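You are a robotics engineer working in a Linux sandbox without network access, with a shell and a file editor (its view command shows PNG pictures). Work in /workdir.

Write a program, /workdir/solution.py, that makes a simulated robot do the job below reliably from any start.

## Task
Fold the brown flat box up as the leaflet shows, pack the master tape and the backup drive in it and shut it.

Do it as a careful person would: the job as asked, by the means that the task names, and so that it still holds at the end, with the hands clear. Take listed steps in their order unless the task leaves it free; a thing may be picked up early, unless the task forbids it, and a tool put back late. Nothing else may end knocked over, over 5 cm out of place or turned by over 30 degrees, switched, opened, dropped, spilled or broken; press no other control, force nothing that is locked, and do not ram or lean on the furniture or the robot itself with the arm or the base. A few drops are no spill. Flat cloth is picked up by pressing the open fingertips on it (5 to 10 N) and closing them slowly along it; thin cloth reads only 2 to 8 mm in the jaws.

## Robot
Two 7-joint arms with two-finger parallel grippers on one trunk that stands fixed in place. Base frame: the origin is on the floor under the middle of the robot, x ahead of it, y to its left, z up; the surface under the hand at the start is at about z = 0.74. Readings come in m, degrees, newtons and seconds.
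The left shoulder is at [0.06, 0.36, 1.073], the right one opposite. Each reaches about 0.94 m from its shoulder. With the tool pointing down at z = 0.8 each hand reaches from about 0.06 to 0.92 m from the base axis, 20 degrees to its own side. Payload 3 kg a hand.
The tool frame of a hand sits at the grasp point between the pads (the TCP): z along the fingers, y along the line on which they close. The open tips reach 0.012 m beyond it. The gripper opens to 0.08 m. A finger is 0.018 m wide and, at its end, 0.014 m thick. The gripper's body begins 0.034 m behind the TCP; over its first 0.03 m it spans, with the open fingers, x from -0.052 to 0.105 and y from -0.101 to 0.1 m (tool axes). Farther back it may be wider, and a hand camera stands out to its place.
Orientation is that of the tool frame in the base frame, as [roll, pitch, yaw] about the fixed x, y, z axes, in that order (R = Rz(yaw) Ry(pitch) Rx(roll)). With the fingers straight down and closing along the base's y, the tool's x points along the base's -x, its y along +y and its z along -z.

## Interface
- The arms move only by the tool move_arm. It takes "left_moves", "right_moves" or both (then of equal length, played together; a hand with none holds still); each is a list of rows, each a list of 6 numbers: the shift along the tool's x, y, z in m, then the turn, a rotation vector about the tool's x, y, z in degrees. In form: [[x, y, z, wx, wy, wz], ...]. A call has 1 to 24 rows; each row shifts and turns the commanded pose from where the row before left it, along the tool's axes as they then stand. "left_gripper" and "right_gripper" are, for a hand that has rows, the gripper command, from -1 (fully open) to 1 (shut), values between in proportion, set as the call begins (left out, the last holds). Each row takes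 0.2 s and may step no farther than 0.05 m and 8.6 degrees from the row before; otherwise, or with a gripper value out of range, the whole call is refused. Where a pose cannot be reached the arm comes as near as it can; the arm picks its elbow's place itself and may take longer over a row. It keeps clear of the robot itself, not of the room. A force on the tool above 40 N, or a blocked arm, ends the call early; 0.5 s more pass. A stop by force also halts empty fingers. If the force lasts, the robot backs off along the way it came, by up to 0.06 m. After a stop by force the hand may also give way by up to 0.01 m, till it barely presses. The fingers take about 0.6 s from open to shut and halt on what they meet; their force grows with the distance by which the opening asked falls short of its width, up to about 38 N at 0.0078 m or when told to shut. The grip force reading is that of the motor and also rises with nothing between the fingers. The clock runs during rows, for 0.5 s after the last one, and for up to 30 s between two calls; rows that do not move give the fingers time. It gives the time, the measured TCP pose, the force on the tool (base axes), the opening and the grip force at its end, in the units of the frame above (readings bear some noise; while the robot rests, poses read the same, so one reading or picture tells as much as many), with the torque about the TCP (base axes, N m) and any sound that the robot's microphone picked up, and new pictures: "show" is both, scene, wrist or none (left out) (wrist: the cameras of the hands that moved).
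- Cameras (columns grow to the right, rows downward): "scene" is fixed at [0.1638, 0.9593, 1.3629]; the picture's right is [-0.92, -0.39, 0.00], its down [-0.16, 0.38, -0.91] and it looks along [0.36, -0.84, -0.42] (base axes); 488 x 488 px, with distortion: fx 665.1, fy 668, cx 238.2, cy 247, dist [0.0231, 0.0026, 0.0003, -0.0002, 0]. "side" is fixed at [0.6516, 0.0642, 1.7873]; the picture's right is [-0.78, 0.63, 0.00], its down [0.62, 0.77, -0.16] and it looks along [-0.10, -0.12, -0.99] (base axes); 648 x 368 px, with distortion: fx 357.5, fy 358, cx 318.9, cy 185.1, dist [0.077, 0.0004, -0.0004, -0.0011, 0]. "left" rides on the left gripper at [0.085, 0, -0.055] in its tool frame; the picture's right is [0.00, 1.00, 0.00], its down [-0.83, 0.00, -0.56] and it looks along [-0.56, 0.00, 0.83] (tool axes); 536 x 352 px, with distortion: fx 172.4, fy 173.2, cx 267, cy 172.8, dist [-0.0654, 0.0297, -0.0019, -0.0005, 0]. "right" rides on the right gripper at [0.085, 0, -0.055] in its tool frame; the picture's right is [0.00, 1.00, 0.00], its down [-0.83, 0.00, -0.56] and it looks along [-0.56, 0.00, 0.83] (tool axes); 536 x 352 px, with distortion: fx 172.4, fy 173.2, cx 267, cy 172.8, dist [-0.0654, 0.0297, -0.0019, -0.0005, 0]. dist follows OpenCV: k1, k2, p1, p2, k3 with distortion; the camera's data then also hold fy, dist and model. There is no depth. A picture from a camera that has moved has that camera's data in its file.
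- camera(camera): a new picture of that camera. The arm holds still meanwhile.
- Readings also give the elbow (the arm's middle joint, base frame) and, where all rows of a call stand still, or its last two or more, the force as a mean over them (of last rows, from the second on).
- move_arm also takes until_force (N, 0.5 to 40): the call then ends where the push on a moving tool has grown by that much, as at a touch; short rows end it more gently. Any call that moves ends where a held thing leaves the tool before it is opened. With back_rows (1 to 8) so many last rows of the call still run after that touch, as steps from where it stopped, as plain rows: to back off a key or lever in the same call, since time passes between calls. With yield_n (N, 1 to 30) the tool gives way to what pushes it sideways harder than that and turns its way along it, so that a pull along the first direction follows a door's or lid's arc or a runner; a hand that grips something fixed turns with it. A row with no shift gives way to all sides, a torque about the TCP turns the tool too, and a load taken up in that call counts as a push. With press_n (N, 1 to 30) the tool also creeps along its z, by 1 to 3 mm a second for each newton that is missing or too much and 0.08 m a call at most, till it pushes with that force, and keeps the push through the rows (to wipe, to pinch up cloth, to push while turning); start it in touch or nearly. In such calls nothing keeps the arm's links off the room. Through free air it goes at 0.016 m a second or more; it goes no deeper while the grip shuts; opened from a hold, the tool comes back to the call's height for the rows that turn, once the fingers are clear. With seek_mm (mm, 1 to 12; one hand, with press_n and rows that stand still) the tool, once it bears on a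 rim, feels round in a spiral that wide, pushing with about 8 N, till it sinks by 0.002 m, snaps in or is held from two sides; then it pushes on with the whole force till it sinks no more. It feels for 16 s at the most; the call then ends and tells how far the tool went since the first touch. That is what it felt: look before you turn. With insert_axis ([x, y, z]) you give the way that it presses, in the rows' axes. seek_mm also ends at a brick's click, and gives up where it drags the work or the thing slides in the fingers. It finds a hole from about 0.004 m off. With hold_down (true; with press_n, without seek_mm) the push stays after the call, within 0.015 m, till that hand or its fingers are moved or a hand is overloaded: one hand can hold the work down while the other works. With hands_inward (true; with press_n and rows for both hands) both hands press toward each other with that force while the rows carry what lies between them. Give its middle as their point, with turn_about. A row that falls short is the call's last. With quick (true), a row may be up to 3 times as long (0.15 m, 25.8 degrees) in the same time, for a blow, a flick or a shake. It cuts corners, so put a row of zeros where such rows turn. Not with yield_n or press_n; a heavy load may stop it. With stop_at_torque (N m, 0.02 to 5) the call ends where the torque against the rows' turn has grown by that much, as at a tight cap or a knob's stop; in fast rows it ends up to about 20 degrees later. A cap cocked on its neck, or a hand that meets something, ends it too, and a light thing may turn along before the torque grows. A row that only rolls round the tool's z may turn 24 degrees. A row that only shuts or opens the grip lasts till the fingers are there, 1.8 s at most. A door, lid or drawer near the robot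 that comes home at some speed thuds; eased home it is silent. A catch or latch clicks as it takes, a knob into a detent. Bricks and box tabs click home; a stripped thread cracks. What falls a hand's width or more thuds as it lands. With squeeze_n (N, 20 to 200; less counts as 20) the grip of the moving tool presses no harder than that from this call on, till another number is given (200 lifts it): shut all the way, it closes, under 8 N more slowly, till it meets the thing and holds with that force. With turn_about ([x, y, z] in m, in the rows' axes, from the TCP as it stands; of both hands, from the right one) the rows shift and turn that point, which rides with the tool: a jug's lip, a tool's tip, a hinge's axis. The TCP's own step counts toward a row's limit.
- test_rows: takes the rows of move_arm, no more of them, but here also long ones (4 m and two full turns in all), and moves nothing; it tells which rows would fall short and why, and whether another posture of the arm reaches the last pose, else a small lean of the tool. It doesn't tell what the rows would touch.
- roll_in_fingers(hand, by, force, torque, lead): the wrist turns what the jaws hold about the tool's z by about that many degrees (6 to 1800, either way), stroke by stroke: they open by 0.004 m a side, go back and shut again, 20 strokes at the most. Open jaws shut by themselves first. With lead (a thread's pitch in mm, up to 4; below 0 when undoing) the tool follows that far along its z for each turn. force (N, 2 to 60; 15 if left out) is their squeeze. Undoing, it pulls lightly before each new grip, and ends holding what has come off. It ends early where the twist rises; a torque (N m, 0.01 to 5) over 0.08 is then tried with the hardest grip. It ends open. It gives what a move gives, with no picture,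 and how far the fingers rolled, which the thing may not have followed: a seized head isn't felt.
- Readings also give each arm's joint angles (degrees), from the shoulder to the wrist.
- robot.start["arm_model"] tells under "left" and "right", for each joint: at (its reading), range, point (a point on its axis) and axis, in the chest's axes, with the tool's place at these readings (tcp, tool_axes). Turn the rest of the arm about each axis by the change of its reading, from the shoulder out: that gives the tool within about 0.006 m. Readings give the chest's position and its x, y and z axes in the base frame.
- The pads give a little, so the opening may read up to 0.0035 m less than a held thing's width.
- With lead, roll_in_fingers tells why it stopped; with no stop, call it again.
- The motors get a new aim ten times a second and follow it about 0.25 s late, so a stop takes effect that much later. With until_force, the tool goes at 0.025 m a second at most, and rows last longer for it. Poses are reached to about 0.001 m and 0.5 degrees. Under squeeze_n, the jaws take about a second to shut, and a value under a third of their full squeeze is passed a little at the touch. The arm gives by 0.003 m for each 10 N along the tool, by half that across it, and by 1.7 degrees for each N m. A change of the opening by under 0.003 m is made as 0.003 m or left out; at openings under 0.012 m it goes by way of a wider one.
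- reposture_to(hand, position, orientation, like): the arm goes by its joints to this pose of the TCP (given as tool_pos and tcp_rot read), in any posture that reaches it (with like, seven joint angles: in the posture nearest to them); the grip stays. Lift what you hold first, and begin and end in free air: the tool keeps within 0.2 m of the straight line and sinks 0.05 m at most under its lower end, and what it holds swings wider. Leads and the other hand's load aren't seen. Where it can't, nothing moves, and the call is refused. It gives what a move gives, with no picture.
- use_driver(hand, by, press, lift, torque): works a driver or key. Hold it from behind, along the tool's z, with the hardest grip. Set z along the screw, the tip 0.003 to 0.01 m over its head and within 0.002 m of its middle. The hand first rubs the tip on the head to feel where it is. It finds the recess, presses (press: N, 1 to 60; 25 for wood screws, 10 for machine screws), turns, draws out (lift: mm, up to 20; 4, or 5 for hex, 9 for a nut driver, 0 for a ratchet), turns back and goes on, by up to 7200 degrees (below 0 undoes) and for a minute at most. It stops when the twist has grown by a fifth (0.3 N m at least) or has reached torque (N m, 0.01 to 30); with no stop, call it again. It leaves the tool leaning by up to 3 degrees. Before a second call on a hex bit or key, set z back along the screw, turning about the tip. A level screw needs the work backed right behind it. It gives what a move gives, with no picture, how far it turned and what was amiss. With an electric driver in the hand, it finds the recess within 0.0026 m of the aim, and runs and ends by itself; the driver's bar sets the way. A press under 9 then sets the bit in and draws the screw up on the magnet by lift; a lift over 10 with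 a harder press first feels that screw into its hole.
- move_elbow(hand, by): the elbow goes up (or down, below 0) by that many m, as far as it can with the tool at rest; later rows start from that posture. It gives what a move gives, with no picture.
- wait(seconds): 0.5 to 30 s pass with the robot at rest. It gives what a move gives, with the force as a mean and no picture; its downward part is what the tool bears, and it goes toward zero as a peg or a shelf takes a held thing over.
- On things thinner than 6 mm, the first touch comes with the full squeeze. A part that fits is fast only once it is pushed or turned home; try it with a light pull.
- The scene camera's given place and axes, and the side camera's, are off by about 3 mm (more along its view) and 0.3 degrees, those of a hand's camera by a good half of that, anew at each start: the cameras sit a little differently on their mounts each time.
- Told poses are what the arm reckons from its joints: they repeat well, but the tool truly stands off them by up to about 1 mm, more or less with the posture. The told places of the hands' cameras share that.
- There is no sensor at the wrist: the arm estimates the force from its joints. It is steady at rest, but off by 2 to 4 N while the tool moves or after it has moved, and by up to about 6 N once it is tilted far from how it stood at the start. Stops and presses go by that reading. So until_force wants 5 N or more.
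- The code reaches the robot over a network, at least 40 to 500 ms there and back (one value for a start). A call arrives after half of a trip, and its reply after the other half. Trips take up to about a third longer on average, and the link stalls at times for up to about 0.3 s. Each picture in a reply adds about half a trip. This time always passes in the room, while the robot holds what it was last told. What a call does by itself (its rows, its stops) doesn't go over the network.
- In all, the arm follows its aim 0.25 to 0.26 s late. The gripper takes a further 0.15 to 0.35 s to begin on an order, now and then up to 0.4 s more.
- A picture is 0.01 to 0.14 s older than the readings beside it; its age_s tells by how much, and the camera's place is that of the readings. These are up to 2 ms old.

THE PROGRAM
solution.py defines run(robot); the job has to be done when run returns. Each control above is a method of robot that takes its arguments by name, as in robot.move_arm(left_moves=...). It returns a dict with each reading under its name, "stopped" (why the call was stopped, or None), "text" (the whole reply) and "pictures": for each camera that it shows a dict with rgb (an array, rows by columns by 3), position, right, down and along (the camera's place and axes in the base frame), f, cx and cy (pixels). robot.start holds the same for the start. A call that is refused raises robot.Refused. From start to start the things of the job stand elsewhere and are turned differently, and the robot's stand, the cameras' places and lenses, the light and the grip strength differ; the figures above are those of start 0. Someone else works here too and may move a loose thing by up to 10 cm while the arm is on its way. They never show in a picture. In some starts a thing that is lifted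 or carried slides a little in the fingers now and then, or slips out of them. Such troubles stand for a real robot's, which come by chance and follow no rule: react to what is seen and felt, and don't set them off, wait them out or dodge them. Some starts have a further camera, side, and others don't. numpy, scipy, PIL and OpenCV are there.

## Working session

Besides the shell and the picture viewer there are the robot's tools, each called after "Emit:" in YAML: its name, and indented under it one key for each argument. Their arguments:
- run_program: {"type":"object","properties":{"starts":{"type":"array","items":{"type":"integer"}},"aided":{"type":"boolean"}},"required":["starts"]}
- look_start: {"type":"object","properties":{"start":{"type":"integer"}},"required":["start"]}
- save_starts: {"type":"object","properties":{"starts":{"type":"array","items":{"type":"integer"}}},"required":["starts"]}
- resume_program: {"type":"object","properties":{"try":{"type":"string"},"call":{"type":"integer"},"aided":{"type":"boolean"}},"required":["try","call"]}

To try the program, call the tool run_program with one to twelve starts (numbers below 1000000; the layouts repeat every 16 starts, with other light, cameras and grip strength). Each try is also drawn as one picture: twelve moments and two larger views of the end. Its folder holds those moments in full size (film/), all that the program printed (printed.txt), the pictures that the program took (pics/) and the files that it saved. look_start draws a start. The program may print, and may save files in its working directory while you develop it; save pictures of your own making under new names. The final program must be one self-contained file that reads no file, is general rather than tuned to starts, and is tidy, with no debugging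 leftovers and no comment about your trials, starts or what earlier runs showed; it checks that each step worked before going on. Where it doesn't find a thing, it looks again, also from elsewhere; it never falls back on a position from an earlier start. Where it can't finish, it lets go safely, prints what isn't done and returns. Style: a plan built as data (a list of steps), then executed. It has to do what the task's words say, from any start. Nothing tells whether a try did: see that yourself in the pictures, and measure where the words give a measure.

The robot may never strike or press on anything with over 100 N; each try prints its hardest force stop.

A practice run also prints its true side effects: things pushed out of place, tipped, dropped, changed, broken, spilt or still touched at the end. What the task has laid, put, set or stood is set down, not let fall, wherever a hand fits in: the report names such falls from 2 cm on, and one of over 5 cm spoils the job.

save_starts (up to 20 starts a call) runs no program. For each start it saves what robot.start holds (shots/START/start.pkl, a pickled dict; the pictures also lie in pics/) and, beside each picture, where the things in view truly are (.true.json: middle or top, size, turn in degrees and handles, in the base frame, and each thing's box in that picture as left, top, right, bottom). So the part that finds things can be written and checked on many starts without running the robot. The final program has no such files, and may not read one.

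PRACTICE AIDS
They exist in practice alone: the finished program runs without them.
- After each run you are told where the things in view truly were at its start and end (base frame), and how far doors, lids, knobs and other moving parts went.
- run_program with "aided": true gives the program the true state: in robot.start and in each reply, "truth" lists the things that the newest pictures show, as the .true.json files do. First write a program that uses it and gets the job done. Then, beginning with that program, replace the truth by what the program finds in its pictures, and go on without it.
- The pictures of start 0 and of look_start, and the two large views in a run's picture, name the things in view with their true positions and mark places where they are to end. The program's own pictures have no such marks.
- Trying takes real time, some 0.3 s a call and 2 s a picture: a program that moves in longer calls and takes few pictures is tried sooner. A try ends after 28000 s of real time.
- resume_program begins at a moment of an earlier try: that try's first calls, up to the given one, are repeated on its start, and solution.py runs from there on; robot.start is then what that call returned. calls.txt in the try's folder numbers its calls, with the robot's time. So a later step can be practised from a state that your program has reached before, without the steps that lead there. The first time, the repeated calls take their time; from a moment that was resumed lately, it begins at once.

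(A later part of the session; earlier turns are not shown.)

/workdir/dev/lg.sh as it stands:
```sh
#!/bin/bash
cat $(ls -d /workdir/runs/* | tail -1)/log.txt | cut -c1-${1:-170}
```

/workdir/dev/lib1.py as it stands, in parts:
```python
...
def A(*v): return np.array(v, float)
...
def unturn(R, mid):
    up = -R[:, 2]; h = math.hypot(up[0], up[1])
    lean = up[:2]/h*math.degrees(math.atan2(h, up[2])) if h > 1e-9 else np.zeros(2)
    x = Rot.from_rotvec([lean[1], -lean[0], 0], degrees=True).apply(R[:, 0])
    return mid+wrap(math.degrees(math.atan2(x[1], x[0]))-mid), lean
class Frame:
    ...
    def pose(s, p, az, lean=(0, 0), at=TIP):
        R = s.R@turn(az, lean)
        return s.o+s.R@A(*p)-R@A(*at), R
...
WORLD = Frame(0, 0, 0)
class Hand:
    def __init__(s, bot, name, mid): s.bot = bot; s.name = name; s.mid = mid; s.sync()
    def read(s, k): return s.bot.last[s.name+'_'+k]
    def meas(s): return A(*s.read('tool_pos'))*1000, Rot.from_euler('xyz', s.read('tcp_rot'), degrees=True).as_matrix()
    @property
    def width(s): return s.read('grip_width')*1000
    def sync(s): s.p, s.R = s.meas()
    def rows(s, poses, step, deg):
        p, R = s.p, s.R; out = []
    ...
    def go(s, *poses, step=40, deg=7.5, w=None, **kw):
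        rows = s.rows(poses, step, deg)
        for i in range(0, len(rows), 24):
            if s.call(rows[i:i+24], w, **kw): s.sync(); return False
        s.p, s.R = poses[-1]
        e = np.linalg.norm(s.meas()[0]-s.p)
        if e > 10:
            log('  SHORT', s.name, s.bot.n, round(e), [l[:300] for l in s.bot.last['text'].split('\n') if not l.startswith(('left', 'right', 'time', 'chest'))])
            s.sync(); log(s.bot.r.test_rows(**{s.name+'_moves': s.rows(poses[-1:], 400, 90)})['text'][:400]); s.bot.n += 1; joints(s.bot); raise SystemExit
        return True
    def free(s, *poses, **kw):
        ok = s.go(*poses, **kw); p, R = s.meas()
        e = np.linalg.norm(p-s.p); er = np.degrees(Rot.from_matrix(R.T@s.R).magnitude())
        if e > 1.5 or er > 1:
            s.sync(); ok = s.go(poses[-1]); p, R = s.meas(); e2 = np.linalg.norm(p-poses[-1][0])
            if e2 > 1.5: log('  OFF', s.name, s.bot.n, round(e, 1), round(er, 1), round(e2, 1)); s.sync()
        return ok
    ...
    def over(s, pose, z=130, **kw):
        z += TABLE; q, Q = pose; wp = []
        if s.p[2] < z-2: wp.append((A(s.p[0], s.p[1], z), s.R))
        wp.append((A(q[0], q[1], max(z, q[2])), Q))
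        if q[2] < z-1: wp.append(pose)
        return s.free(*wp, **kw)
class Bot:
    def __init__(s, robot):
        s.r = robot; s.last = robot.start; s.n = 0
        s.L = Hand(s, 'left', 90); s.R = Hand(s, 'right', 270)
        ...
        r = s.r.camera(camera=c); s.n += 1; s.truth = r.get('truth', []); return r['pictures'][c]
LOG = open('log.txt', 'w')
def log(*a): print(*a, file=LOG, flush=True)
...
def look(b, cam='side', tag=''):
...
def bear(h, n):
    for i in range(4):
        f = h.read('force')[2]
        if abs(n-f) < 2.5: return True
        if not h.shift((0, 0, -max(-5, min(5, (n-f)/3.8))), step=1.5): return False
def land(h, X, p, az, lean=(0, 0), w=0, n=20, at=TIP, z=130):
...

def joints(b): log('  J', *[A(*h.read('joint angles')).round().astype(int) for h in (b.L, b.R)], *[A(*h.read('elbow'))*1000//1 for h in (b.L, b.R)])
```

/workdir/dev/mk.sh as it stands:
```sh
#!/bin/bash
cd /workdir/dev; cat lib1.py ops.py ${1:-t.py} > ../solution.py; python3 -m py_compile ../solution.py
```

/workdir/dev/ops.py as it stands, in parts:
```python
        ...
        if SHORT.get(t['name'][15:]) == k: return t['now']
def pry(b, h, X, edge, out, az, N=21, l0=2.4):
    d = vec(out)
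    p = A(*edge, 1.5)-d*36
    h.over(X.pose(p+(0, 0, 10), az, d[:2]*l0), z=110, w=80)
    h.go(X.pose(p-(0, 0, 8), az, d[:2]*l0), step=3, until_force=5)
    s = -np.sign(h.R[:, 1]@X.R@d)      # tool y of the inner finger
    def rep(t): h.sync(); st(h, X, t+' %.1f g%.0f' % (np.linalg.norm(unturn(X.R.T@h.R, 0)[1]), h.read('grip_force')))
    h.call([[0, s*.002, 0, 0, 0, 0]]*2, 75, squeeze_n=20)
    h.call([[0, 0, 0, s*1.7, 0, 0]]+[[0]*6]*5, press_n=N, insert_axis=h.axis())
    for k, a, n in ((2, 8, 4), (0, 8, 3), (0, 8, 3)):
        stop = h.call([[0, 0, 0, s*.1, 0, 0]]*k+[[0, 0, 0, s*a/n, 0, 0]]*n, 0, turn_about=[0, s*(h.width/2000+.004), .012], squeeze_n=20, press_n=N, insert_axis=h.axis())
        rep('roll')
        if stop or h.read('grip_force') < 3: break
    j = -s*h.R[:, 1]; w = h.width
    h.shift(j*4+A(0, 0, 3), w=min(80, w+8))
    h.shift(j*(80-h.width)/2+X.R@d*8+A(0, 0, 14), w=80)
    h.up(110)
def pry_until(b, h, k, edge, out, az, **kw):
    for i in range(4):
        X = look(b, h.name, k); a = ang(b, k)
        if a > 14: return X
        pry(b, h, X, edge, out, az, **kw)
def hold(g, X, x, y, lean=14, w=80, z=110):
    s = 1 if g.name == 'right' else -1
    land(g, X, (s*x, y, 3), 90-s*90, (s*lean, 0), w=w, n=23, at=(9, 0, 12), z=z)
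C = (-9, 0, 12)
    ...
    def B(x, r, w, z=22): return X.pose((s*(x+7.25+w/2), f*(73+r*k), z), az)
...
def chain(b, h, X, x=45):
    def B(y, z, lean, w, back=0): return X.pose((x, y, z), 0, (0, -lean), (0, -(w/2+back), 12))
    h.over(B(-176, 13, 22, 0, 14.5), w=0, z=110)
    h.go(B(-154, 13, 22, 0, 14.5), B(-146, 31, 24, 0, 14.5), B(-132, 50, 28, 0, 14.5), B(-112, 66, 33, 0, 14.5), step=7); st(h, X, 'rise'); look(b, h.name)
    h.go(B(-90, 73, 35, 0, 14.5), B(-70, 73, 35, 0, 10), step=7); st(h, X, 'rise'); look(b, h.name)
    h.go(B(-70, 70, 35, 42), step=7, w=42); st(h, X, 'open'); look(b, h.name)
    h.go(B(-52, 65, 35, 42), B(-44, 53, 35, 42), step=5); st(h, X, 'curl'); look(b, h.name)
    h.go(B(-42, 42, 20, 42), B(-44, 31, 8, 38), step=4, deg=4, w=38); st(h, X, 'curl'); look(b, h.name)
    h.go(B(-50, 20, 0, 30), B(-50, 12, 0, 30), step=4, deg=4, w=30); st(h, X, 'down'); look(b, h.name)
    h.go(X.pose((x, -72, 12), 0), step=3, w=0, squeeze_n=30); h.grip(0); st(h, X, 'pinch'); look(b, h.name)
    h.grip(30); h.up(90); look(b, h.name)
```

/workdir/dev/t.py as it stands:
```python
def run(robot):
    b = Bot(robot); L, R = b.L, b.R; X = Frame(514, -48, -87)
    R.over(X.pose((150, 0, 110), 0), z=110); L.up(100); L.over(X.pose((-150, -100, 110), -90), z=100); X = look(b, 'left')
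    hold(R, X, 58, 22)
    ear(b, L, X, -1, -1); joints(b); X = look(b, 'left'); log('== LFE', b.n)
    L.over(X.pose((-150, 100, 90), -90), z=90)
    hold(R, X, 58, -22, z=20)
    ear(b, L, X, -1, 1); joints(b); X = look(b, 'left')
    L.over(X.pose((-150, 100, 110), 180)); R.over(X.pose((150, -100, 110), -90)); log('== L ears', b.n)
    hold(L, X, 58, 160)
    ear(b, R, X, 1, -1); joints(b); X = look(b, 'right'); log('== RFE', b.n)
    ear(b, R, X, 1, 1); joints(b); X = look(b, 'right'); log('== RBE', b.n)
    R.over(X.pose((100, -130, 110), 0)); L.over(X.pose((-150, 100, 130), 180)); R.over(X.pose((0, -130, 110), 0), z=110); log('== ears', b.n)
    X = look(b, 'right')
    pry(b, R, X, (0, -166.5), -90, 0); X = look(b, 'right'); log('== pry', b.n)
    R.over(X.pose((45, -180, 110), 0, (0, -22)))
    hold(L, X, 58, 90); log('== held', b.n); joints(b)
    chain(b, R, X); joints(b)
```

Emit:
resume_program:
  try: "023_start0"
  call: 73
  aided: true

```text
start 0: the program ran to its end; ended at 120 s after 14 calls; force stops 0; side effects: masters box is still touched; masters box left front ear is still touched; picture: runs/028_start0/film.png
truly, at the start (base frame, m): brown flat box middle [0.578, -0.058, 0.741], turned -84.0 degrees; master tape middle [0.588, 0.163, 0.748], turned -59.0 degrees; brown flat box inside top [0.58, -0.058, 0.743], turned -84.0 degrees; backup drive middle [0.759, 0.183, 0.749], turned 74.0 degrees; brown strip knob middle [0.618, 0.326, 0.749], turned -80.0 degrees; orange fader cap middle [0.618, 0.378, 0.748], turned -105.0 degrees; yellow key cap middle [0.678, 0.326, 0.747], turned -78.0 degrees; purple strip knob middle [0.558, 0.378, 0.749], turned -110.0 degrees; white strip knob middle [0.678, 0.378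, 0.749], turned -65.0 degrees; red key cap middle [0.618, 0.43, 0.747], turned -78.0 degrees; brown strip knob middle [0.558, 0.43, 0.749], turned -125.0 degrees; green strip knob middle [0.678, 0.43, 0.749], turned -45.0 degrees; brown flat box right side middle [0.59, -0.166, 0.741], turned to 0.0 degrees (shut 90.0, open 0.0); brown flat box right back ear middle [0.687, -0.154, 0.741], turned to 0.0 degrees (shut 90.0, open 0.0); brown flat box right front ear middle [0.49, -0.177, 0.741], turned to -0.0 degrees (shut 90.0, open 0.0); brown flat box back wall middle [0.676, -0.047, 0.741], turned to -0.0 degrees (shut 90.0, open 0.0)
truly, at the end (base frame, m): brown flat box middle [0.515, -0.048, 0.741], turned -88.0 degrees; master tape middle [0.588, 0.163, 0.748], turned -59.0 degrees; brown flat box inside top [0.516, -0.048, 0.743], turned -88.0 degrees; backup drive middle [0.759, 0.183, 0.749], turned 74.0 degrees; brown flat box left front ear middle [0.438, 0.011, 0.766], turned to 89.3 degrees (shut 90.0, open 0.0); brown flat box right side middle [0.519, -0.142, 0.762], turned to 68.2 degrees (shut 90.0, open 0.0); brown flat box left side middle [0.511, 0.041, 0.763], turned to 82.8 degrees (shut 90.0, open 0.0); brown flat box right back ear middle [0.616, -0.138, 0.761], turned to -0.9 degrees (shut 90.0, open 0.0); brown flat box back wall middle [0.613, -0.044, 0.741], turned to 0.1 degrees (shut 90.0, open 0.0); brown flat box front wall middle [0.416, -0.052, 0.742], turned to 0.1 degrees (shut 90.0, open 0.0); brown flat box wall top middle [0.391, -0.053, 0.742], turned to -0.0 degrees (shut 90.0, open 0.0); brown flat box inner wall middle [0.367, -0.054, 0.742], turned to -0.0 degrees (shut 90.0, open 0.0); brown flat box right front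 ear middle [0.418, -0.147, 0.761], turned to -0.9 degrees (shut 90.0, open 0.0); brown flat box left back ear middle [0.608, 0.046, 0.763], turned to -1.2 degrees (shut 90.0, open 0.0); brown flat box lid middle [0.706, -0.04, 0.742], turned to -0.0 degrees (shut 90.0, open 0.0); brown flat box right lid wing middle [0.713, -0.138, 0.742], turned to 0.0 degrees (shut 90.0, open 0.0)
truly, parts that move: brown flat box right side turns from 90 (shut) to 0 (open) degrees: 0 at the start, 0 to 68.2 on the way, 68.2 at the end; brown flat box right back ear turns from 90 (shut) to 0 (open) degrees: 0 at the start, -0.9 to 0 on the way, -0.9 at the end; brown flat box right front ear turns from 90 (shut) to 0 (open) degrees: -0 at the start, -0.9 to -0 on the way, -0.9 at the end; brown flat box back wall turns from 90 (shut) to 0 (open) degrees: -0 at the start, -0 to 0.1 on the way, 0.1 at the end; brown flat box left side turns from 90 (shut) to 0 (open) degrees: 68.4 at the start, 68.4 to 93 on the way, 82.8 at the end; brown flat box front wall turns from 90 (shut) to 0 (open) degrees: 0.1 at the start, 0.1 to 0.1 on the way, 0.1 at the end; brown flat box left back ear turns from 90 (shut) to 0 (open) degrees: -1.2 at the start, -1.2 to -1.2 on the way, -1.2 at the end; brown flat box wall top turns from 90 (shut) to 0 (open) degrees: -0 at the start, -0 to -0 on the way, -0 at the end
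```

```bash
/workdir/dev/lg.sh 400
```

```text
LOOK 5  box 513 -48 y-87 t0 LFE=-1 RS=68 RBE=-1 LS=68 RFE=-1 LBE=-1
10 land r p [57.4 22.6  2.6] F [ 1.8 -6.8 21.1] w80.1
12 ear l p [-105.6 -111.9   22. ] F [-2.4 -1.1  2. ] w52.8
  SHORT left 13 12 ['stops so far: 1, the hardest at 40 N']
left hand would fall short: row 1 (row 1: the arm would meet the other arm; short by 0.012 m and 0.0 degrees; no clear posture reaches the last pose from here; it does with the tool turned by [-15.0, -1.0, 0.0] degrees about the base axes)
  J [ 23  27  16 137 -21  19  59] [  57   38  -27  123   65   31 -116] [ 247.  258. 1320.] [ 228. -170. 1278.]
```

```bash
cd /workdir/dev; cat > kin.py <<'E'
import pickle,sys
exec(open('lib1.py').read().replace("open('log.txt', 'w')","sys.stdout"))
from scipy.optimize import least_squares
S=pickle.load(open('../shots/0/start.pkl','rb'))
class Arm:
    def __init__(s,start,name):
        m=start['arm_model'][name]; C=A(*start['chest axes']).T; c=A(*start['chest position'])
        s.at=A(*m['at']); s.lo,s.hi=A(*m['range']).T
        s.pt=(A(*m['point'])@C.T+c)*1000; s.ax=A(*m['axis'])@C.T; s.ax/=np.linalg.norm(s.ax,axis=1)[:,None]
        s.tcp=(C@A(*m['tcp'])+c)*1000; s.R0=C@A(*m['tool_axes']).T; s.side=1 if name=='left' else -1
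    def fk(s,q):
        R=np.eye(3); t=np.zeros(3); P=[];Ax=[]
        for Q,p,a in zip(Rot.from_rotvec(s.ax*(q-s.at)[:,None],degrees=True).as_matrix(),s.pt,s.ax):
            P.append(R@p+t); Ax.append(R@a); t=t+R@(p-Q@p); R=R@Q
        return R@s.tcp+t,R@s.R0,P,Ax
    def swivel(s,P):
        u=P[5]-P[0]; u/=np.linalg.norm(u); n=np.cross((0,0,1),u); n/=np.linalg.norm(n); e=P[3]-P[0]
        return s.side*math.degrees(math.atan2(e@n,e@np.cross(u,n)))
    def ik(s,pose,sw):
        def f(q):
            p,R,P,_=s.fk(q); return np.r_[p-pose[0],Rot.from_matrix(R.T@pose[1]).as_rotvec(degrees=True)*3,(s.swivel(P)-sw)*.1]
        az=unturn(pose[1],180-s.side*90)[0]
        q0=np.clip(A(20,20,20,120,0,50,np.clip(s.side*(az-180)+40,-150,110)),s.lo+9,s.hi-9)
        r=least_squares(f,q0,bounds=(s.lo+8,s.hi-8)); return r.x,np.linalg.norm(r.fun[:6])
    def balls(s,q):
        p,R,P,Ax=s.fk(q); W=P[5]; a6=Ax[5]; f=-Ax[4] if s.side>0 else Ax[4]; B=[]
        def seg(a,b,r,n=5): B.extend([np.r_[a+(b-a)*u,r] for u in np.linspace(0,1,n)])
        seg(P[3]-Ax[3]*50,P[3]+Ax[3]*50,62); seg(W-f*330,W-f*230,58); seg(W-f*220+a6*40,W-f*100+a6*90,35); seg(W-f*100+a6*90,W+a6*85,45)
        seg(W+a6*60,W-a6*5,50); seg(p-R[:,2]*270,p-R[:,2]*130,46); seg(W,p-R[:,2]*210,48)
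        for z in(55,88): seg(p-R[:,2]*z-R[:,1]*80,p-R[:,2]*z+R[:,1]*80,26,9)
        seg(p+R@A(30,0,-70),p+R@A(92,0,-67),17); seg(p+R@A(-38,0,-60),p+R@A(-38,0,-72),18,2)
        return A(*B)
def dist(a,b): return (np.linalg.norm(a[:,None,:3]-b[None,:,:3],axis=2)-a[:,None,3]-b[None,:,3]).min()
L,R=Arm(S,'left'),Arm(S,'right')
if __name__=='__main__':
    ql,qr=A(23,27,16,137,-21,19,59),A(57,38,-27,123,65,31,-116)
    print(L.fk(ql)[0],R.fk(qr)[0],L.swivel(L.fk(ql)[2]),R.swivel(R.fk(qr)[2]),'dist',dist(L.balls(ql),R.balls(qr)))
    for X in (Frame(513,-48,-90),Frame(400,-130,-90),Frame(480,-230,-90)):
      print(X.o)
      H=lambda x,y,l=14: X.pose((x,y,3),0 if x>0 else 180,(np.sign(x)*l,0),(9,0,12))
      cases={'LFE':(X.pose((-85,-60,22),-90),H(58,22)),'LBE':(X.pose((-85,50,22),-90),H(58,-22)),'RFE':(H(-58,160),X.pose((85,-60,22),-90)),'RBE':(H(-58,160),X.pose((85,70,22),-90)),
        'LS':(X.pose((-62,0,23),180,(-23,0),(-9,0,12)),H(30,0)),'RS':(H(-30,0),X.pose((62,0,23),0,(23,0),(-9,0,12))),
        'ch0':(H(-58,90),X.pose((45,-176,13),0,(0,-22))),'ch1':(H(-58,90),X.pose((45,-90,65),0,(0,-35))),'ch2':(H(-58,90),X.pose((45,-65,12),0))}
      for k,(pl,pr) in cases.items():
        o=[]
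        for sw in (10,35,50,65):
            (ql,el),(qr,er)=L.ik(pl,sw),R.ik(pr,sw); o.append('%d:%4.0f%s'%(sw,dist(L.balls(ql),R.balls(qr)),'!' if el+er>1 else ' '))
            if sw==50: j=(ql.round().astype(int),qr.round().astype(int),R.fk(qr)[2][3].round())
        print(k,*o,*j)
E
python3 kin.py
```

```text
[417.4  32.2 769.7] [ 539.3 -100.2  754.3] 7.378451517935647 -16.655833971100556 dist -10.906026168191815
[513. -48. 740.]
LFE 10:  21  35:  21  50:  21  65:  21  [-28  58  63 127 -76  51  86] [-38  62  57 124 -73  35 -22] [ 339. -489. 1183.]
LBE 10:  21  35:  21  50:  21  65:  21  [-23  62  59 110 -69  54  72] [-40  60  57 130 -79  34 -15] [ 331. -499. 1191.]
RFE 10: 106  35: 106  50: 106  65: 106  [-14  71  52  87 -55  44 -38] [-44  56  65 137 -81  49  81] [ 313. -503. 1221.]
RBE 10:  22  35:  22  50:  22  65:  22  [-14  71  52  87 -55  44 -38] [-36  61  60 115 -71  53  66] [ 342. -474. 1192.]
LS 10:  31  35:  31  50:  31  65:  31  [-31  62  56 123 -72  25 -18] [-35  61  57 125 -75  34 -16] [ 345. -474. 1184.]
RS 10:  31  35:  31  50:  31  65:  31  [-20  64  55 115 -72  36 -12] [-46  60  57 131 -71  25 -28] [ 316. -526. 1189.]
ch0 10: 127  35: 127  50: 127  65: 127  [-19  67  54 102 -62  39 -27] [ -35   53   67  154 -115   58   36] [ 325. -455. 1238.]
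ch1 10: 101  35: 101  50: 101  65: 101  [-19  67  54 102 -62  39 -27] [ -42   52   74  151 -121   63   33] [ 307. -477. 1251.]
ch2 10:  59  35:  59  50:  59  65:  59  [-19  67  54 102 -62  39 -27] [-37  57  62 133 -80  49  -5] [ 334. -472. 1212.]
[ 400. -130.  740.]
LFE 10:  -5  35:  19  50:  19  65:  19  [-14  57  63 130 -77  50 104] [-11  26  32 155  14  -2 -86] [ 268. -356. 1325.]
LBE 10:   3  35:  21  50:  21  65:  21  [-14  60  60 117 -72  52  89] [ -12   26   42  158   48   -7 -112] [ 263. -346. 1329.]
RFE 10: 106  35: 106  50: 106  65: 106  [-10  68  54 100 -64  39 -18] [-67  51  69 159 -93  47  86] [ 235. -574. 1247.]
RBE 10:  22  35:  22  50:  22  65:  22  [-10  68  54 100 -64  39 -18] [-58  55  65 140 -82  49  72] [ 273. -555. 1225.]
LS 10:   9  35:  31  50:  31  65:  31  [ 16  36  32 137  16  -4 -66] [ -5  26  35 155  30  -4 -94] [ 264. -330. 1326.]
RS 10:  31  35:  31  50:  31  65:  31  [ -9  63  56 118 -80  35   9] [ -39   31   54  160   29   -4 -108] [ 261. -434. 1320.]
ch0 10: 127  35: 127  50: 127  65: 127  [-12  65  55 111 -72  36  -7] [  60   11  -11  166 -129   18   87] [ 145. -247. 1367.]
ch1 10: 101  35: 101  50: 100  65: 100  [-12  65  55 111 -72  36  -7] [ 122    5  -81  166 -127   22   76] [ 109. -284. 1387.]
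ch2 10:  59  35:  59  50:  59  65:  59  [-12  65  55 111 -72  36  -7] [-56  52  66 156 -94  47   3] [ 274. -542. 1239.]
[ 480. -230.  740.]
LFE 10:  -7  35:  21  50:  21  65:  21  [  2  63  58 105 -67  55  92] [-68  58  59 138 -76  35 -39] [ 236. -602. 1203.]
LBE 10:  21  35:  21  50:  21  65:  21  [  5  68  55  87 -62  59  77] [-72  57  59 145 -82  34 -34] [ 215. -612. 1210.]
RFE 10: 106  35: 106  50: 106  65: 106  [ 13  79  50  61 -49  50 -33] [-80  53  68 152 -89  47  64] [ 182. -613. 1239.]
RBE 10:  22  35:  22  50:  22  65:  22  [ 13  79  50  61 -49  50 -33] [-64  57  63 130 -77  50  54] [ 251. -585. 1213.]
LS 10:  31  35:  31  50:  31  65:  31  [ -4  67  53 104 -69  28  -6] [-66  58  59 141 -80  34 -32] [ 244. -595. 1206.]
RS 10:  31  35:  31  50:  31  65:  31  [  8  70  52  91 -64  41  -7] [-77  57  59 143 -66  29 -53] [ 195. -624. 1209.]
ch0 10: 127  35: 127  50: 127  65: 127  [  7  73  51  80 -57  44 -21] [ -26   14   36  166 -150   22   67] [ 210. -379. 1363.]
ch1 10: 101  35: 101  50: 101  65: 101  [  7  73  51  80 -57  44 -21] [ -80   27   79  166 -143   35   40] [ 169. -503. 1346.]
ch2 10:  59  35:  59  50:  59  65:  59  [  7  73  51  80 -57  44 -21] [-72  54  65 151 -90  47 -19] [ 218. -597. 1233.]
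```

```bash
cd /workdir/dev; python3 - <<'E'
s=open('lib1.py').read()
k=open('kin.py').read()
arm=k[k.index('class Arm:'):k.index('    def balls')]
s=s.replace("class Hand:","from scipy.optimize import least_squares\n"+arm+"class Hand:")
s=s.replace("s.mid = mid; s.sync()","s.mid = mid; s.sync(); s.arm = Arm(START, name)")
s=s.replace("""        if q[2] < z-1: wp.append(pose)
        return s.free(*wp, **kw)
""","""        s.free(*wp, **kw); s.elbow()
        if q[2] < z-1: s.free(pose)
    def swivel(s): return s.arm.swivel(s.arm.fk(A(*s.read('joint angles')))[2])
    def elbow(s):
        sw = s.swivel()
        if 33 < sw < 65: return
        q, e = s.arm.ik((s.p, s.R), 48)
        s.bot.last = s.bot.r.reposture_to(hand=s.name, position=list(s.p/1000), orientation=list(Rot.from_matrix(s.R).as_euler('xyz', degrees=True)), like=list(q)); s.bot.n += 1
        log('  ELB', s.name, s.bot.n, round(sw), '->', round(s.swivel()), round(e, 1), s.meas()[0]-s.p)
""")
s=s.replace("s.r = robot; s.last = robot.start; s.n = 0","global START; START = robot.start if 'arm_model' in robot.start else AM\n        s.r = robot; s.last = robot.start; s.n = 0")
import pickle
S=pickle.load(open('../shots/0/start.pkl','rb'))
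s+="AM = %r\n"%{k:S[k] for k in('arm_model','chest axes','chest position')}
s=s.replace("*[A(*h.read('elbow'))*1000//1 for h in (b.L, b.R)])","round(b.L.swivel()), round(b.R.swivel()))")
open('lib1.py','w').write(s)
E
tail -1 lib1.py | tail -c 300; ./mk.sh
```

```text
lides': [False, False, False, False, False, False, False], 'tcp': [0.612, -0.1957, -0.0031], 'tool_axes': [[-1.0, -0.0011, 0.0002], [-0.0011, 1.0, 0.0006], [-0.0002, 0.0006, -1.0]]}}, 'chest axes': [[1.0, 0.0004, 0.0], [-0.0004, 1.0, 0.0], [0.0, 0.0, 1.0]], 'chest position': [-0.0001, 0.0, 1.0728]}
```

Emit:
resume_program:
  try: "023_start0"
  call: 73
  aided: true

```text
start 0: the program ran to its end; ended at 183 s after 58 calls; force stops 0; side effects: masters box lid is still touched; masters box left back ear is still touched; picture: runs/029_start0/film.png
truly, at the start (base frame, m): brown flat box middle [0.578, -0.058, 0.741], turned -84.0 degrees; master tape middle [0.588, 0.163, 0.748], turned -59.0 degrees; brown flat box inside top [0.58, -0.058, 0.743], turned -84.0 degrees; backup drive middle [0.759, 0.183, 0.749], turned 74.0 degrees; brown strip knob middle [0.618, 0.326, 0.749], turned -80.0 degrees; orange fader cap middle [0.618, 0.378, 0.748], turned -105.0 degrees; yellow key cap middle [0.678, 0.326, 0.747], turned -78.0 degrees; purple strip knob middle [0.558, 0.378, 0.749], turned -110.0 degrees; white strip knob middle [0.678, 0.378, 0.749], turned -65.0 degrees; red key cap middle [0.618, 0.43, 0.747], turned -78.0 degrees; brown strip knob middle [0.558, 0.43, 0.749], turned -125.0 degrees; green strip knob middle [0.678, 0.43, 0.749], turned -45.0 degrees; brown flat box right side middle [0.59, -0.166, 0.741], turned to 0.0 degrees (shut 90.0, open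 0.0); brown flat box right back ear middle [0.687, -0.154, 0.741], turned to 0.0 degrees (shut 90.0, open 0.0); brown flat box right front ear middle [0.49, -0.177, 0.741], turned to -0.0 degrees (shut 90.0, open 0.0); brown flat box back wall middle [0.676, -0.047, 0.741], turned to -0.0 degrees (shut 90.0, open 0.0)
truly, at the end (base frame, m): brown flat box middle [0.513, -0.047, 0.741], turned -87.0 degrees; master tape middle [0.588, 0.163, 0.748], turned -59.0 degrees; brown flat box inside top [0.515, -0.047, 0.743], turned -87.0 degrees; backup drive middle [0.759, 0.183, 0.749], turned 74.0 degrees; brown flat box left lid wing middle [0.702, 0.06, 0.741], turned to 0.1 degrees (shut 90.0, open 0.0); brown flat box lid middle [0.704, -0.038, 0.742], turned to -0.1 degrees (shut 90.0, open 0.0); brown flat box back wall middle [0.611, -0.043, 0.741], turned to 0.1 degrees (shut 90.0, open 0.0); brown flat box left back ear middle [0.583, 0.026, 0.769], turned to 90.1 degrees (shut 90.0, open 0.0); brown flat box right front ear middle [0.417, -0.147, 0.761], turned to -0.9 degrees (shut 90.0, open 0.0); brown flat box lid flap middle [0.793, -0.034, 0.742], turned to 0.0 degrees (shut 90.0, open 0.0); brown flat box right side middle [0.518, -0.142, 0.762], turned to 68.1 degrees (shut 90.0, open 0.0); brown flat box right lid wing middle [0.712, -0.136, 0.742], turned to 0.0 degrees (shut 90.0, open 0.0); brown flat box right back ear middle [0.615, -0.137, 0.761], turned to -0.8 degrees (shut 90.0, open 0.0); brown flat box left side middle [0.509, 0.046, 0.762], turned to 72.4 degrees (shut 90.0, open 0.0); brown flat box front wall middle [0.415, -0.052, 0.742], turned to 0.1 degrees (shut 90.0, open 0.0); brown flat box wall top middle [0.39, -0.053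, 0.742], turned to -0.0 degrees (shut 90.0, open 0.0)
truly, parts that move: brown flat box right side turns from 90 (shut) to 0 (open) degrees: 0 at the start, 0 to 68.2 on the way, 68.1 at the end; brown flat box right back ear turns from 90 (shut) to 0 (open) degrees: 0 at the start, -0.9 to 0 on the way, -0.8 at the end; brown flat box right front ear turns from 90 (shut) to 0 (open) degrees: -0 at the start, -0.9 to -0 on the way, -0.9 at the end; brown flat box back wall turns from 90 (shut) to 0 (open) degrees: -0 at the start, -0 to 0.2 on the way, 0.1 at the end; brown flat box left side turns from 90 (shut) to 0 (open) degrees: 68.4 at the start, 65.3 to 92.8 on the way, 72.4 at the end; brown flat box front wall turns from 90 (shut) to 0 (open) degrees: 0.1 at the start, 0 to 0.1 on the way, 0.1 at the end; brown flat box left back ear turns from 90 (shut) to 0 (open) degrees: -1.2 at the start, -1.2 to 172 on the way, 90.1 at the end; brown flat box wall top turns from 90 (shut) to 0 (open) degrees: -0 at the start, -0 to -0 on the way, -0 at the end
```

```bash
/workdir/dev/lg.sh 400
```

```text
  ELB right 2 -15 -> 45 0.0 [-0.3 -0.  -0.1]
  ELB left 6 2 -> 45 0.0 [0.3 0.4 0.1]
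LOOK 7  box 513 -48 y-87 t0 RS=68 LFE=-1 RBE=-1 LS=68 RFE=-1 LBE=-1
13 land r p [58.2 22.8  2.9] F [ 3.7 -2.8 21.2] w79.8
16 ear l p [-105.6 -111.9   22.4] F [-1.8 -0.9  1.9] w52.8
17 ear l p [-85.4 -72.2  21.7] F [-1.3 -2.6  1.1] w53.2
18 ear l p [-96.3 -43.6  22.4] F [ 2.2 -1.2  0.6] w53.2
19 ear l p [-87.6 -36.8  21.8] F [-0.1 -0.4  0.7] w29.7
21 pinch l p [-84.6 -37.1  22.2] F [0.4 0.9 1.6] w8.8
LOOK 22  box 514 -48 y-87 t0 LFE=172 LS=89 RS=68 RBE=-1 RFE=-1 LBE=-1
  J [-30  54  67 126 -68  53  84] [-38  64  58 122 -73  37 -26] 48 52
LOOK 25  box 514 -48 y-87 t0 RS=68 LFE=93 LS=69 RBE=-1 RFE=-1 LBE=-1
== LFE 25
31 land r p [ 57.3 -22.4   3. ] F [ 5.1 -2.4 22.7] w80.1
35 ear l p [-106.   106.9   22.8] F [-2.4  1.4  0.2] w51.8
36 ear l p [-86.1  71.3  22.6] F [-0.8  3.   1.1] w51.8
37 ear l p [-96.6  46.   22.4] F [0.8 1.7 1.3] w51.8
38 ear l p [-87.9  39.6  22.5] F [-1.   1.6  1.3] w29.0
40 pinch l p [-84.8  39.3  22.9] F [0.9 1.1 0.5] w8.4
LOOK 41  box 513 -47 y-87 t0 LBE=172 LS=89 RS=68 RFE=-1 LFE=92 RBE=-1
  J [-27  58  64 114 -66  56  76] [-40  60  57 129 -77  34 -20] 50 50
LOOK 44  box 513 -47 y-87 t0 RS=68 LBE=92 LS=69 RFE=-1 LFE=92 RBE=-1
  ELB right 48 23 -> 49 0.0 [-0.6 -0.1 -0.3]
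== L ears 49
  ELB left 51 69 -> 49 0.0 [-0.2 -0.3 -0.3]
  SHORT left 57 11 ['stops so far: 1, the hardest at 40 N']
every row is in reach
  J [-14  69  51  89 -52  43 -35] [108 -49 -94 151 -70  53  68] 48 49
```

```bash
cd /workdir/dev; python3 - <<'E'
s=open('lib1.py').read()
s=s.replace("s.lo,s.hi=A(*m['range']).T","s.lo,s.hi=A(*m['range']).T; s.lo[1]=0")
s=s.replace("        f = h.read('force')[2]\n","        f = h.read('force')[2]; log('   bear', A(*h.read('force')), h.meas()[0]-h.p, h.meas()[0][2])\n")
s=s.replace("if e > 10:","if e > 16:")
open('lib1.py','w').write(s)
s=open('t.py').read()
i=s.index("    R.over(X.pose((150, 0"); j=s.index("    hold(L, X, 58, 160)")
s=s[:i]+"    R.over(X.pose((150, -100, 110), -90)); X = look(b, 'right')\n"+s[j:]
open('t.py','w').write(s)
E
./mk.sh; sed -n '117,124p' ../runs/029_start0/calls.txt
```

```text
117 157.4 s camera
118 160.9 s move_arm
119 161.6 s move_arm
120 165.6 s move_arm
121 171.5 s reposture_to
122 172.3 s move_arm
123 174.0 s move_arm
124 175.3 s reposture_to
```

Emit:
resume_program:
  try: "029_start0"
  call: 120
  aided: true

```text
start 0: the program ran to its end; ended at 264 s after 85 calls; force stops 0; side effects: masters box is still touched; masters box lid is still touched; masters box left back ear is still touched; picture: runs/030_start0/film.png
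truly, at the start (base frame, m): brown flat box middle [0.578, -0.058, 0.741], turned -84.0 degrees; master tape middle [0.588, 0.163, 0.748], turned -59.0 degrees; brown flat box inside top [0.58, -0.058, 0.743], turned -84.0 degrees; backup drive middle [0.759, 0.183, 0.749], turned 74.0 degrees; brown strip knob middle [0.618, 0.326, 0.749], turned -80.0 degrees; orange fader cap middle [0.618, 0.378, 0.748], turned -105.0 degrees; yellow key cap middle [0.678, 0.326, 0.747], turned -78.0 degrees; purple strip knob middle [0.558, 0.378, 0.749], turned -110.0 degrees; white strip knob middle [0.678, 0.378, 0.749], turned -65.0 degrees; red key cap middle [0.618, 0.43, 0.747], turned -78.0 degrees; brown strip knob middle [0.558, 0.43, 0.749], turned -125.0 degrees; green strip knob middle [0.678, 0.43, 0.749], turned -45.0 degrees; brown flat box right side middle [0.59, -0.166, 0.741], turned to 0.0 degrees (shut 90.0, open 0.0); brown flat box right back ear middle [0.687, -0.154, 0.741], turned to 0.0 degrees (shut 90.0, open 0.0); brown flat box right front ear middle [0.49, -0.177, 0.741], turned to -0.0 degrees (shut 90.0, open 0.0); brown flat box back wall middle [0.676, -0.047, 0.741], turned to -0.0 degrees (shut 90.0, open 0.0)
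truly, at the end (base frame, m): brown flat box middle [0.518, -0.041, 0.741], turned -88.0 degrees; master tape middle [0.588, 0.163, 0.748], turned -59.0 degrees; brown flat box inside top [0.52, -0.041, 0.743], turned -88.0 degrees; backup drive middle [0.759, 0.183, 0.749], turned 74.0 degrees; brown flat box left back ear middle [0.59, 0.029, 0.768], turned to 87.6 degrees (shut 90.0, open 0.0); brown flat box back wall middle [0.616, -0.038, 0.741], turned to 0.1 degrees (shut 90.0, open 0.0); brown flat box right front ear middle [0.447, -0.113, 0.771], turned to 90.3 degrees (shut 90.0, open 0.0); brown flat box left side middle [0.515, 0.05, 0.763], turned to 77.0 degrees (shut 90.0, open 0.0); brown flat box front wall middle [0.42, -0.044, 0.742], turned to -0.0 degrees (shut 90.0, open 0.0); brown flat box right side middle [0.521, -0.136, 0.762], turned to 68.5 degrees (shut 90.0, open 0.0); brown flat box wall top middle [0.395, -0.045, 0.741], turned to -1.2 degrees (shut 90.0, open 0.0); brown flat box lid middle [0.709, -0.035, 0.741], turned to -0.0 degrees (shut 90.0, open 0.0); brown flat box left lid wing middle [0.709, 0.063, 0.742], turned to 0.4 degrees (shut 90.0, open 0.0); brown flat box inner wall middle [0.371, -0.046, 0.745], turned to 10.6 degrees (shut 90.0, open 0.0); brown flat box right back ear middle [0.593, -0.111, 0.77], turned to 91.1 degrees (shut 90.0, open 0.0); brown flat box left front ear middle [0.443, 0.021, 0.769], turned to 91.2 degrees (shut 90.0, open 0.0)
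truly, parts that move: brown flat box right side turns from 90 (shut) to 0 (open) degrees: 0 at the start, 0 to 94.2 on the way, 68.5 at the end; brown flat box right back ear turns from 90 (shut) to 0 (open) degrees: 0 at the start, -0.9 to 172 on the way, 91.1 at the end; brown flat box right front ear turns from 90 (shut) to 0 (open) degrees: -0 at the start, -0.9 to 172 on the way, 90.3 at the end; brown flat box back wall turns from 90 (shut) to 0 (open) degrees: -0 at the start, -0.4 to 0.2 on the way, 0.1 at the end; brown flat box left side turns from 90 (shut) to 0 (open) degrees: 68.4 at the start, 65.3 to 92.8 on the way, 77 at the end; brown flat box front wall turns from 90 (shut) to 0 (open) degrees: 0.1 at the start, -0.4 to 0.2 on the way, -0 at the end; brown flat box left back ear turns from 90 (shut) to 0 (open) degrees: -1.2 at the start, -1.2 to 172 on the way, 87.6 at the end; brown flat box wall top turns from 90 (shut) to 0 (open) degrees: -0 at the start, -1.2 to 13.5 on the way, -1.2 at the end
```

```bash
/workdir/dev/lg.sh 400
```

```text
  ELB right 2 24 -> 45 0.0 [ 0.  -0.5 -0.4]
LOOK 4  box 513 -47 y-87 t0 RFE=-1 LBE=91 RS=68 LS=69 LFE=92 RBE=-1
  ELB left 6 68 -> 48 0.0 [-0.1 -0.2  0.3]
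   bear [-0.9  0.3  1.6] [0. 0. 0.] 758.5
   bear [-1.4 -0.7  8.2] [ 0.2 -0.5  4.3] 757.8000000000001
   bear [-3.4 -0.3 16.2] [ 0.4 -1.2  7.4] 757.0
   bear [-2.8  0.2 18. ] [ 0.4 -1.3  9.1] 756.9
12 land l p [-56.  159.9   3.1] F [ 0.9 -1.9 19.3] w79.8
15 ear r p [ 105.6 -112.7   23.3] F [ 3.4 -5.1  4.1] w51.8
16 ear r p [ 85.6 -72.3  22.5] F [ 2.4  0.2 -1.8] w52.2
17 ear r p [ 96.3 -43.7  22. ] F [ 0.3 -1.2  0.2] w52.2
18 ear r p [ 87.7 -37.   22.5] F [-0.5 -1.4  0.6] w32.2
20 pinch r p [ 82.4 -36.8  22.8] F [-5.4  2.7 -0.5] w9.8
LOOK 21  box 514 -44 y-88 t0 RFE=172 RS=85 LBE=92 RBE=-1
  J [-14  70  51  89 -54  42 -34] [-47  52  70 135 -71  51  71] 48 48
LOOK 24  box 514 -43 y-88 t0 RFE=97 RS=68 LBE=93 RBE=-1
== RFE 24
27 ear r p [105.3 106.2  23.2] F [ 1.6 -0.1  0.6] w51.4
28 ear r p [85.  70.8 22.6] F [ 3.2 -0.1 -0.5] w51.8
29 ear r p [96.3 45.2 22.7] F [ 0.8  0.4 -2.4] w51.8
30 ear r p [87.4 38.5 23.2] F [ 1.2 -0.3  1.6] w32.2
32 pinch r p [84.  38.8 22.8] F [-0.1  0.7  0.5] w8.4
LOOK 33  box 513 -43 y-88 t0 RBE=172 RS=89 LBE=93 RFE=96 LS=78 LFE=91
  J [-15  70  51  89 -54  42 -34] [-40  56  67 122 -69  55  65] 48 50
LOOK 37  box 513 -43 y-88 t0 RBE=91 RS=68 LBE=93 RFE=96 LS=78 LFE=91
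== RBE 37
== ears 42
LOOK 43  box 513 -42 y-88 t0 RFE=96 LFE=91 LBE=91 LS=69 RS=68 RBE=91
49 roll 5.8 g18 r p [  -0.8 -125.2    7.3] F [ 5.3 -3.9 21.1] w73.1
50 roll 13.5 g18 r p [  -0.8 -123.3   12.6] F [ 5.4 -3.7 28.9] w71.4
51 roll 22.6 g14 r p [  -0.8 -121.7   19.6] F [ 4.8 -4.6 27.6] w61.6
LOOK 56  box 518 -41 y-88 t0 IW=14 RFE=96 LFE=91 LBE=91 LS=69 RS=68 RBE=91
== pry 56
   bear [0.3 0.9 1.3] [0. 0. 0.] 759.9
   bear [-0.1 -0.3  9.1] [ 0.7 -0.9  4.1] 759.0
   bear [-0.7 -2.5 14.7] [ 1.7 -1.8  7. ] 758.1999999999999
   bear [-0.9 -2.  16.8] [ 2.  -1.6  7.3] 756.4
65 land l p [-56.3  91.8   2.5] F [ 0.4 -0.9 19.7] w79.4
== held 65
  J [-17  63  50 103 -57  36 -28] [-54  45  91 159 -97  54  23] 44 45
68 rise r p [  44.8 -124.5   58.7] F [-0.5  0.  -2.6] w0.0
LOOK 69  box 518 -41 y-88 t0 LBE=88 RFE=96 IW=11 WT=-1 LS=77 RBE=91 LFE=91 RS=68
70 rise r p [ 44.6 -78.6  66.7] F [ 1.  -0.8 -2. ] w0.0
LOOK 71  box 518 -41 y-88 t0 LBE=88 RFE=96 WT=-1 LS=77 IW=11 RS=68 LFE=91 RBE=91
72 open r p [ 44.9 -87.7  57.6] F [ 1.3 -0.7 -0.7] w42.0
LOOK 73  box 518 -41 y-88 t0 LBE=88 RFE=96 WT=-1 IW=11 LS=77 RS=68 LFE=91 RBE=91
74 curl r p [ 44.1 -61.5  41. ] F [ 1.3  0.3 -3.1] w42.0
LOOK 75  box 518 -41 y-88 t0 LBE=88 RFE=96 WT=-1 RS=68 LS=77 IW=11 LFE=91 RBE=91
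76 curl r p [ 44.5 -63.1  28.2] F [ 2.8 -0.7 -0.8] w37.8
LOOK 77  box 518 -41 y-88 t0 RFE=96 LBE=88 RS=68 WT=-1 LS=77 IW=11 LFE=91 RBE=91
78 down r p [ 44.4 -65.5  12.3] F [-0.6  0.   1.1] w29.7
LOOK 79  box 518 -41 y-88 t0 RFE=96 LBE=88 WT=-1 RS=68 IW=11 LS=77 LFE=91 RBE=91
81 pinch r p [ 44.6 -73.3  11.9] F [-0.8 -3.   0.1] w2.4
LOOK 82  box 518 -41 y-88 t0 RFE=90 LBE=88 WT=-1 RS=68 IW=11 LS=77 LFE=91 RBE=91
LOOK 85  box 518 -41 y-88 t0 LBE=88 RFE=90 LS=77 RS=68 WT=-1 IW=11 RBE=91 LFE=91
  J [-17  63  50 103 -57  36 -28] [-44  55  74 136 -73  55 -10] 44 52
```

```bash
cd /workdir/dev; python3 - <<'E'
s=open('lib1.py').read()
s=s.replace("; log('   bear', A(*h.read('force')), h.meas()[0]-h.p, h.meas()[0][2])","")
s=s.replace("    for i in range(4):\n        f = h.read","    for i in range(6):\n        f = h.read").replace("max(-5, min(5, (n-f)/3.8))), step=1.5)","max(-6, min(6, (n-f)/3.3))), step=2)")
s=s.replace("if e > 16:","if e > 18:")
open('lib1.py','w').write(s)
s=open('ops.py').read()
s=s.replace("N=21, l0=2.4):","N=21, l0=2.4, last=((0, 8, 3),)):").replace("(0, 8, 3), (0, 8, 3)):","(0, 8, 3))+last:")
s=s.replace("h.over(B(-176, 13, 22, 0, 14.5), w=0, z=110)","h.over(B(-176, 11, 19, 0, 14.5), w=0, z=110)").replace("B(-154, 13, 22, 0, 14.5), B(-146, 31, 24","B(-154, 11, 19, 0, 14.5), B(-144, 29, 24")
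open('ops.py','w').write(s)
E
cat > t.py <<'E'
def run(robot):
    b = Bot(robot); L, R = b.L, b.R
    X = look(b, 'right')
    pry(b, R, X, (0, -166.5), -90, 0, last=((0, 8, 3), (0, 8, 3))); X = look(b, 'right'); log('== pry', b.n)
    R.over(X.pose((45, -180, 110), 0, (0, -22)))
    hold(L, X, 58, 90); log('== held', b.n); joints(b)
    chain(b, R, X); joints(b)
E
./mk.sh
```

```text
(no output)
```

Emit:
resume_program:
  try: "030_start0"
  call: 162
  aided: true

```text
start 0: the program ran to its end; ended at 268 s after 46 calls; force stops 3, the hardest at 50 N; side effects: masters box inner is still touched; masters box left back ear is still touched; picture: runs/031_start0/film.png
truly, at the start (base frame, m): brown flat box middle [0.578, -0.058, 0.741], turned -84.0 degrees; master tape middle [0.588, 0.163, 0.748], turned -59.0 degrees; brown flat box inside top [0.58, -0.058, 0.743], turned -84.0 degrees; backup drive middle [0.759, 0.183, 0.749], turned 74.0 degrees; brown strip knob middle [0.618, 0.326, 0.749], turned -80.0 degrees; orange fader cap middle [0.618, 0.378, 0.748], turned -105.0 degrees; yellow key cap middle [0.678, 0.326, 0.747], turned -78.0 degrees; purple strip knob middle [0.558, 0.378, 0.749], turned -110.0 degrees; white strip knob middle [0.678, 0.378, 0.749], turned -65.0 degrees; red key cap middle [0.618, 0.43, 0.747], turned -78.0 degrees; brown strip knob middle [0.558, 0.43, 0.749], turned -125.0 degrees; green strip knob middle [0.678, 0.43, 0.749], turned -45.0 degrees; brown flat box right side middle [0.59, -0.166, 0.741], turned to 0.0 degrees (shut 90.0, open 0.0); brown flat box right back ear middle [0.687, -0.154, 0.741], turned to 0.0 degrees (shut 90.0, open 0.0); brown flat box right front ear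 middle [0.49, -0.177, 0.741], turned to -0.0 degrees (shut 90.0, open 0.0); brown flat box back wall middle [0.676, -0.047, 0.741], turned to -0.0 degrees (shut 90.0, open 0.0)
truly, at the end (base frame, m): brown flat box middle [0.586, -0.025, 0.741], turned -81.0 degrees; master tape middle [0.588, 0.163, 0.748], turned -59.0 degrees; brown flat box inside top [0.588, -0.025, 0.743], turned -81.0 degrees; backup drive middle [0.759, 0.183, 0.749], turned 74.0 degrees; brown flat box left back ear middle [0.646, 0.055, 0.77], turned to 95.5 degrees (shut 90.0, open 0.0); brown flat box inner wall middle [0.495, -0.039, 0.807], turned to 40.0 degrees (shut 90.0, open 0.0); brown flat box wall top middle [0.49, -0.04, 0.784], turned to 2.2 degrees (shut 90.0, open 0.0); brown flat box back wall middle [0.683, -0.011, 0.741], turned to 0.0 degrees (shut 90.0, open 0.0); brown flat box left side middle [0.572, 0.067, 0.762], turned to 70.3 degrees (shut 90.0, open 0.0); brown flat box right front ear middle [0.527, -0.104, 0.771], turned to 96.0 degrees (shut 90.0, open 0.0); brown flat box front wall middle [0.501, -0.038, 0.761], turned to 64.3 degrees (shut 90.0, open 0.0); brown flat box right back ear middle [0.669, -0.086, 0.77], turned to 90.7 degrees (shut 90.0, open 0.0); brown flat box left front ear middle [0.504, 0.031, 0.771], turned to 91.5 degrees (shut 90.0, open 0.0); brown flat box right side middle [0.6, -0.119, 0.762], turned to 68.5 degrees (shut 90.0, open 0.0); brown flat box lid middle [0.775, 0.003, 0.741], turned to -0.0 degrees (shut 90.0, open 0.0); brown flat box left lid wing middle [0.763, 0.1, 0.742], turned to 0.4 degrees (shut 90.0, open 0.0)
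truly, parts that move: brown flat box right side turns from 90 (shut) to 0 (open) degrees: 0 at the start, 0 to 94.2 on the way, 68.5 at the end; brown flat box right back ear turns from 90 (shut) to 0 (open) degrees: 0 at the start, -0.9 to 172 on the way, 90.7 at the end; brown flat box right front ear turns from 90 (shut) to 0 (open) degrees: -0 at the start, -0.9 to 172 on the way, 96 at the end; brown flat box back wall turns from 90 (shut) to 0 (open) degrees: -0 at the start, -0.5 to 0.4 on the way, 0 at the end; brown flat box left back ear turns from 90 (shut) to 0 (open) degrees: 91 at the start, 90.7 to 95.6 on the way, 95.5 at the end; brown flat box left side turns from 90 (shut) to 0 (open) degrees: 68.7 at the start, 68.6 to 79.4 on the way, 70.3 at the end; brown flat box left lid wing turns from 90 (shut) to 0 (open) degrees: 0 at the start, 0 to 0.4 on the way, 0.4 at the end; brown flat box front wall turns from 90 (shut) to 0 (open) degrees: 0.1 at the start, -4.1 to 96.5 on the way, 64.3 at the end
```

```bash
/workdir/dev/lg.sh 400
```

```text
LOOK 1  box 513 -42 y-88 t0 RFE=96 LFE=91 LBE=91 LS=69 RS=68 RBE=91
7 roll 5.6 g18 r p [   0.5 -125.8    7.1] F [ 4.5 -3.1 21.9] w73.1
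8 roll 13.5 g18 r p [   0.5 -123.8   12.7] F [ 4.9 -1.6 27.5] w71.1
9 roll 22.3 g14 r p [   0.4 -123.    19. ] F [ 3.9 -3.7 27.2] w59.8
10 roll 31.3 g10 r p [   0.  -122.4   23.4] F [ 2.4 -7.5 23.2] w46.2
LOOK 15  box 530 -40 y-88 t0 IW=31 WT=1 RFE=96 LFE=91 LBE=91 LS=69 RS=68 RBE=91
== pry 15
24 land l p [-53.7  90.1   3.6] F [ 6.2 -0.  21.7] w80.1
== held 24
  J [-17  64  50 101 -57  38 -28] [-54  45  89 158 -98  54  22] 46 45
28 rise r p [  45.4 -123.5   57.6] F [ 1.2 -2.7 -4.3] w0.0
LOOK 29  box 533 -34 y-88 t0 LBE=92 IW=50 WT=8 RFE=96 FW=36 LS=79 RBE=91 LFE=91 RS=68
30 rise r p [ 44.8 -77.2  67. ] F [-3.6 -2.4 -0.4] w0.0
LOOK 31  box 533 -34 y-88 t0 LBE=92 RFE=96 IW=52 WT=8 FW=73 LS=79 RS=68 RBE=91 LFE=91
32 open r p [ 45.3 -86.8  58.2] F [ 1.6 -1.  -0.9] w41.6
LOOK 33  box 533 -34 y-88 t0 LBE=92 RFE=96 WT=7 IW=51 FW=77 LS=79 RS=68 RBE=91 LFE=91
34 curl r p [ 45.1 -60.4  44.2] F [ 3.6 -3.7  8.6] w42.3
LOOK 35  box 533 -34 y-88 t0 LBE=92 RFE=112 WT=12 IW=61 FW=96 RS=72 LS=79 RBE=91 LFE=138
  STOP right 36 stopped in row 7 (right hand): the force on the tool passed its limit at 50 N (the readings are from after the stop); the commanded pose is now the me
36 curl r p [ 43.7 -60.2  49.6] F [ 1.  -1.5  3.5] w38.5
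LOOK 37  box 534 -33 y-88 t0 LBE=92 RFE=113 WT=11 IW=64 FW=96 RS=73 LS=78 RBE=91 LFE=131
  STOP right 38 stopped in row 5 (right hand): the force on the tool passed its limit at 50 N (the readings are from after the stop); the commanded pose is now the me
38 down r p [ 42.7 -56.2  53.7] F [-0.7  1.7  5.2] w30.1
LOOK 39  box 535 -32 y-88 t0 LBE=92 RFE=110 IW=63 WT=10 FW=96 RS=72 LS=77 RBE=91 LFE=124
  STOP right 40 stopped in row 6 (right hand): the force on the tool passed its limit at 44 N (the readings are from after the stop); the commanded pose is now the me
41 pinch r p [ 42.6 -55.5  55.9] F [-0.8  1.4  7.5] w0.0
LOOK 42  box 538 -32 y-87 t0 LBE=92 RFE=98 IW=72 WT=10 FW=86 RS=72 LS=76 RBE=91 LFE=92
LOOK 46  box 586 -25 y-81 t0 LBE=96 IW=40 WT=2 LS=70 RFE=96 FW=64 RBE=91 LFE=92 RS=68
  J [-17  64  50 101 -57  37 -29] [-42  51  71 136 -83  49  -4] 46 47
```

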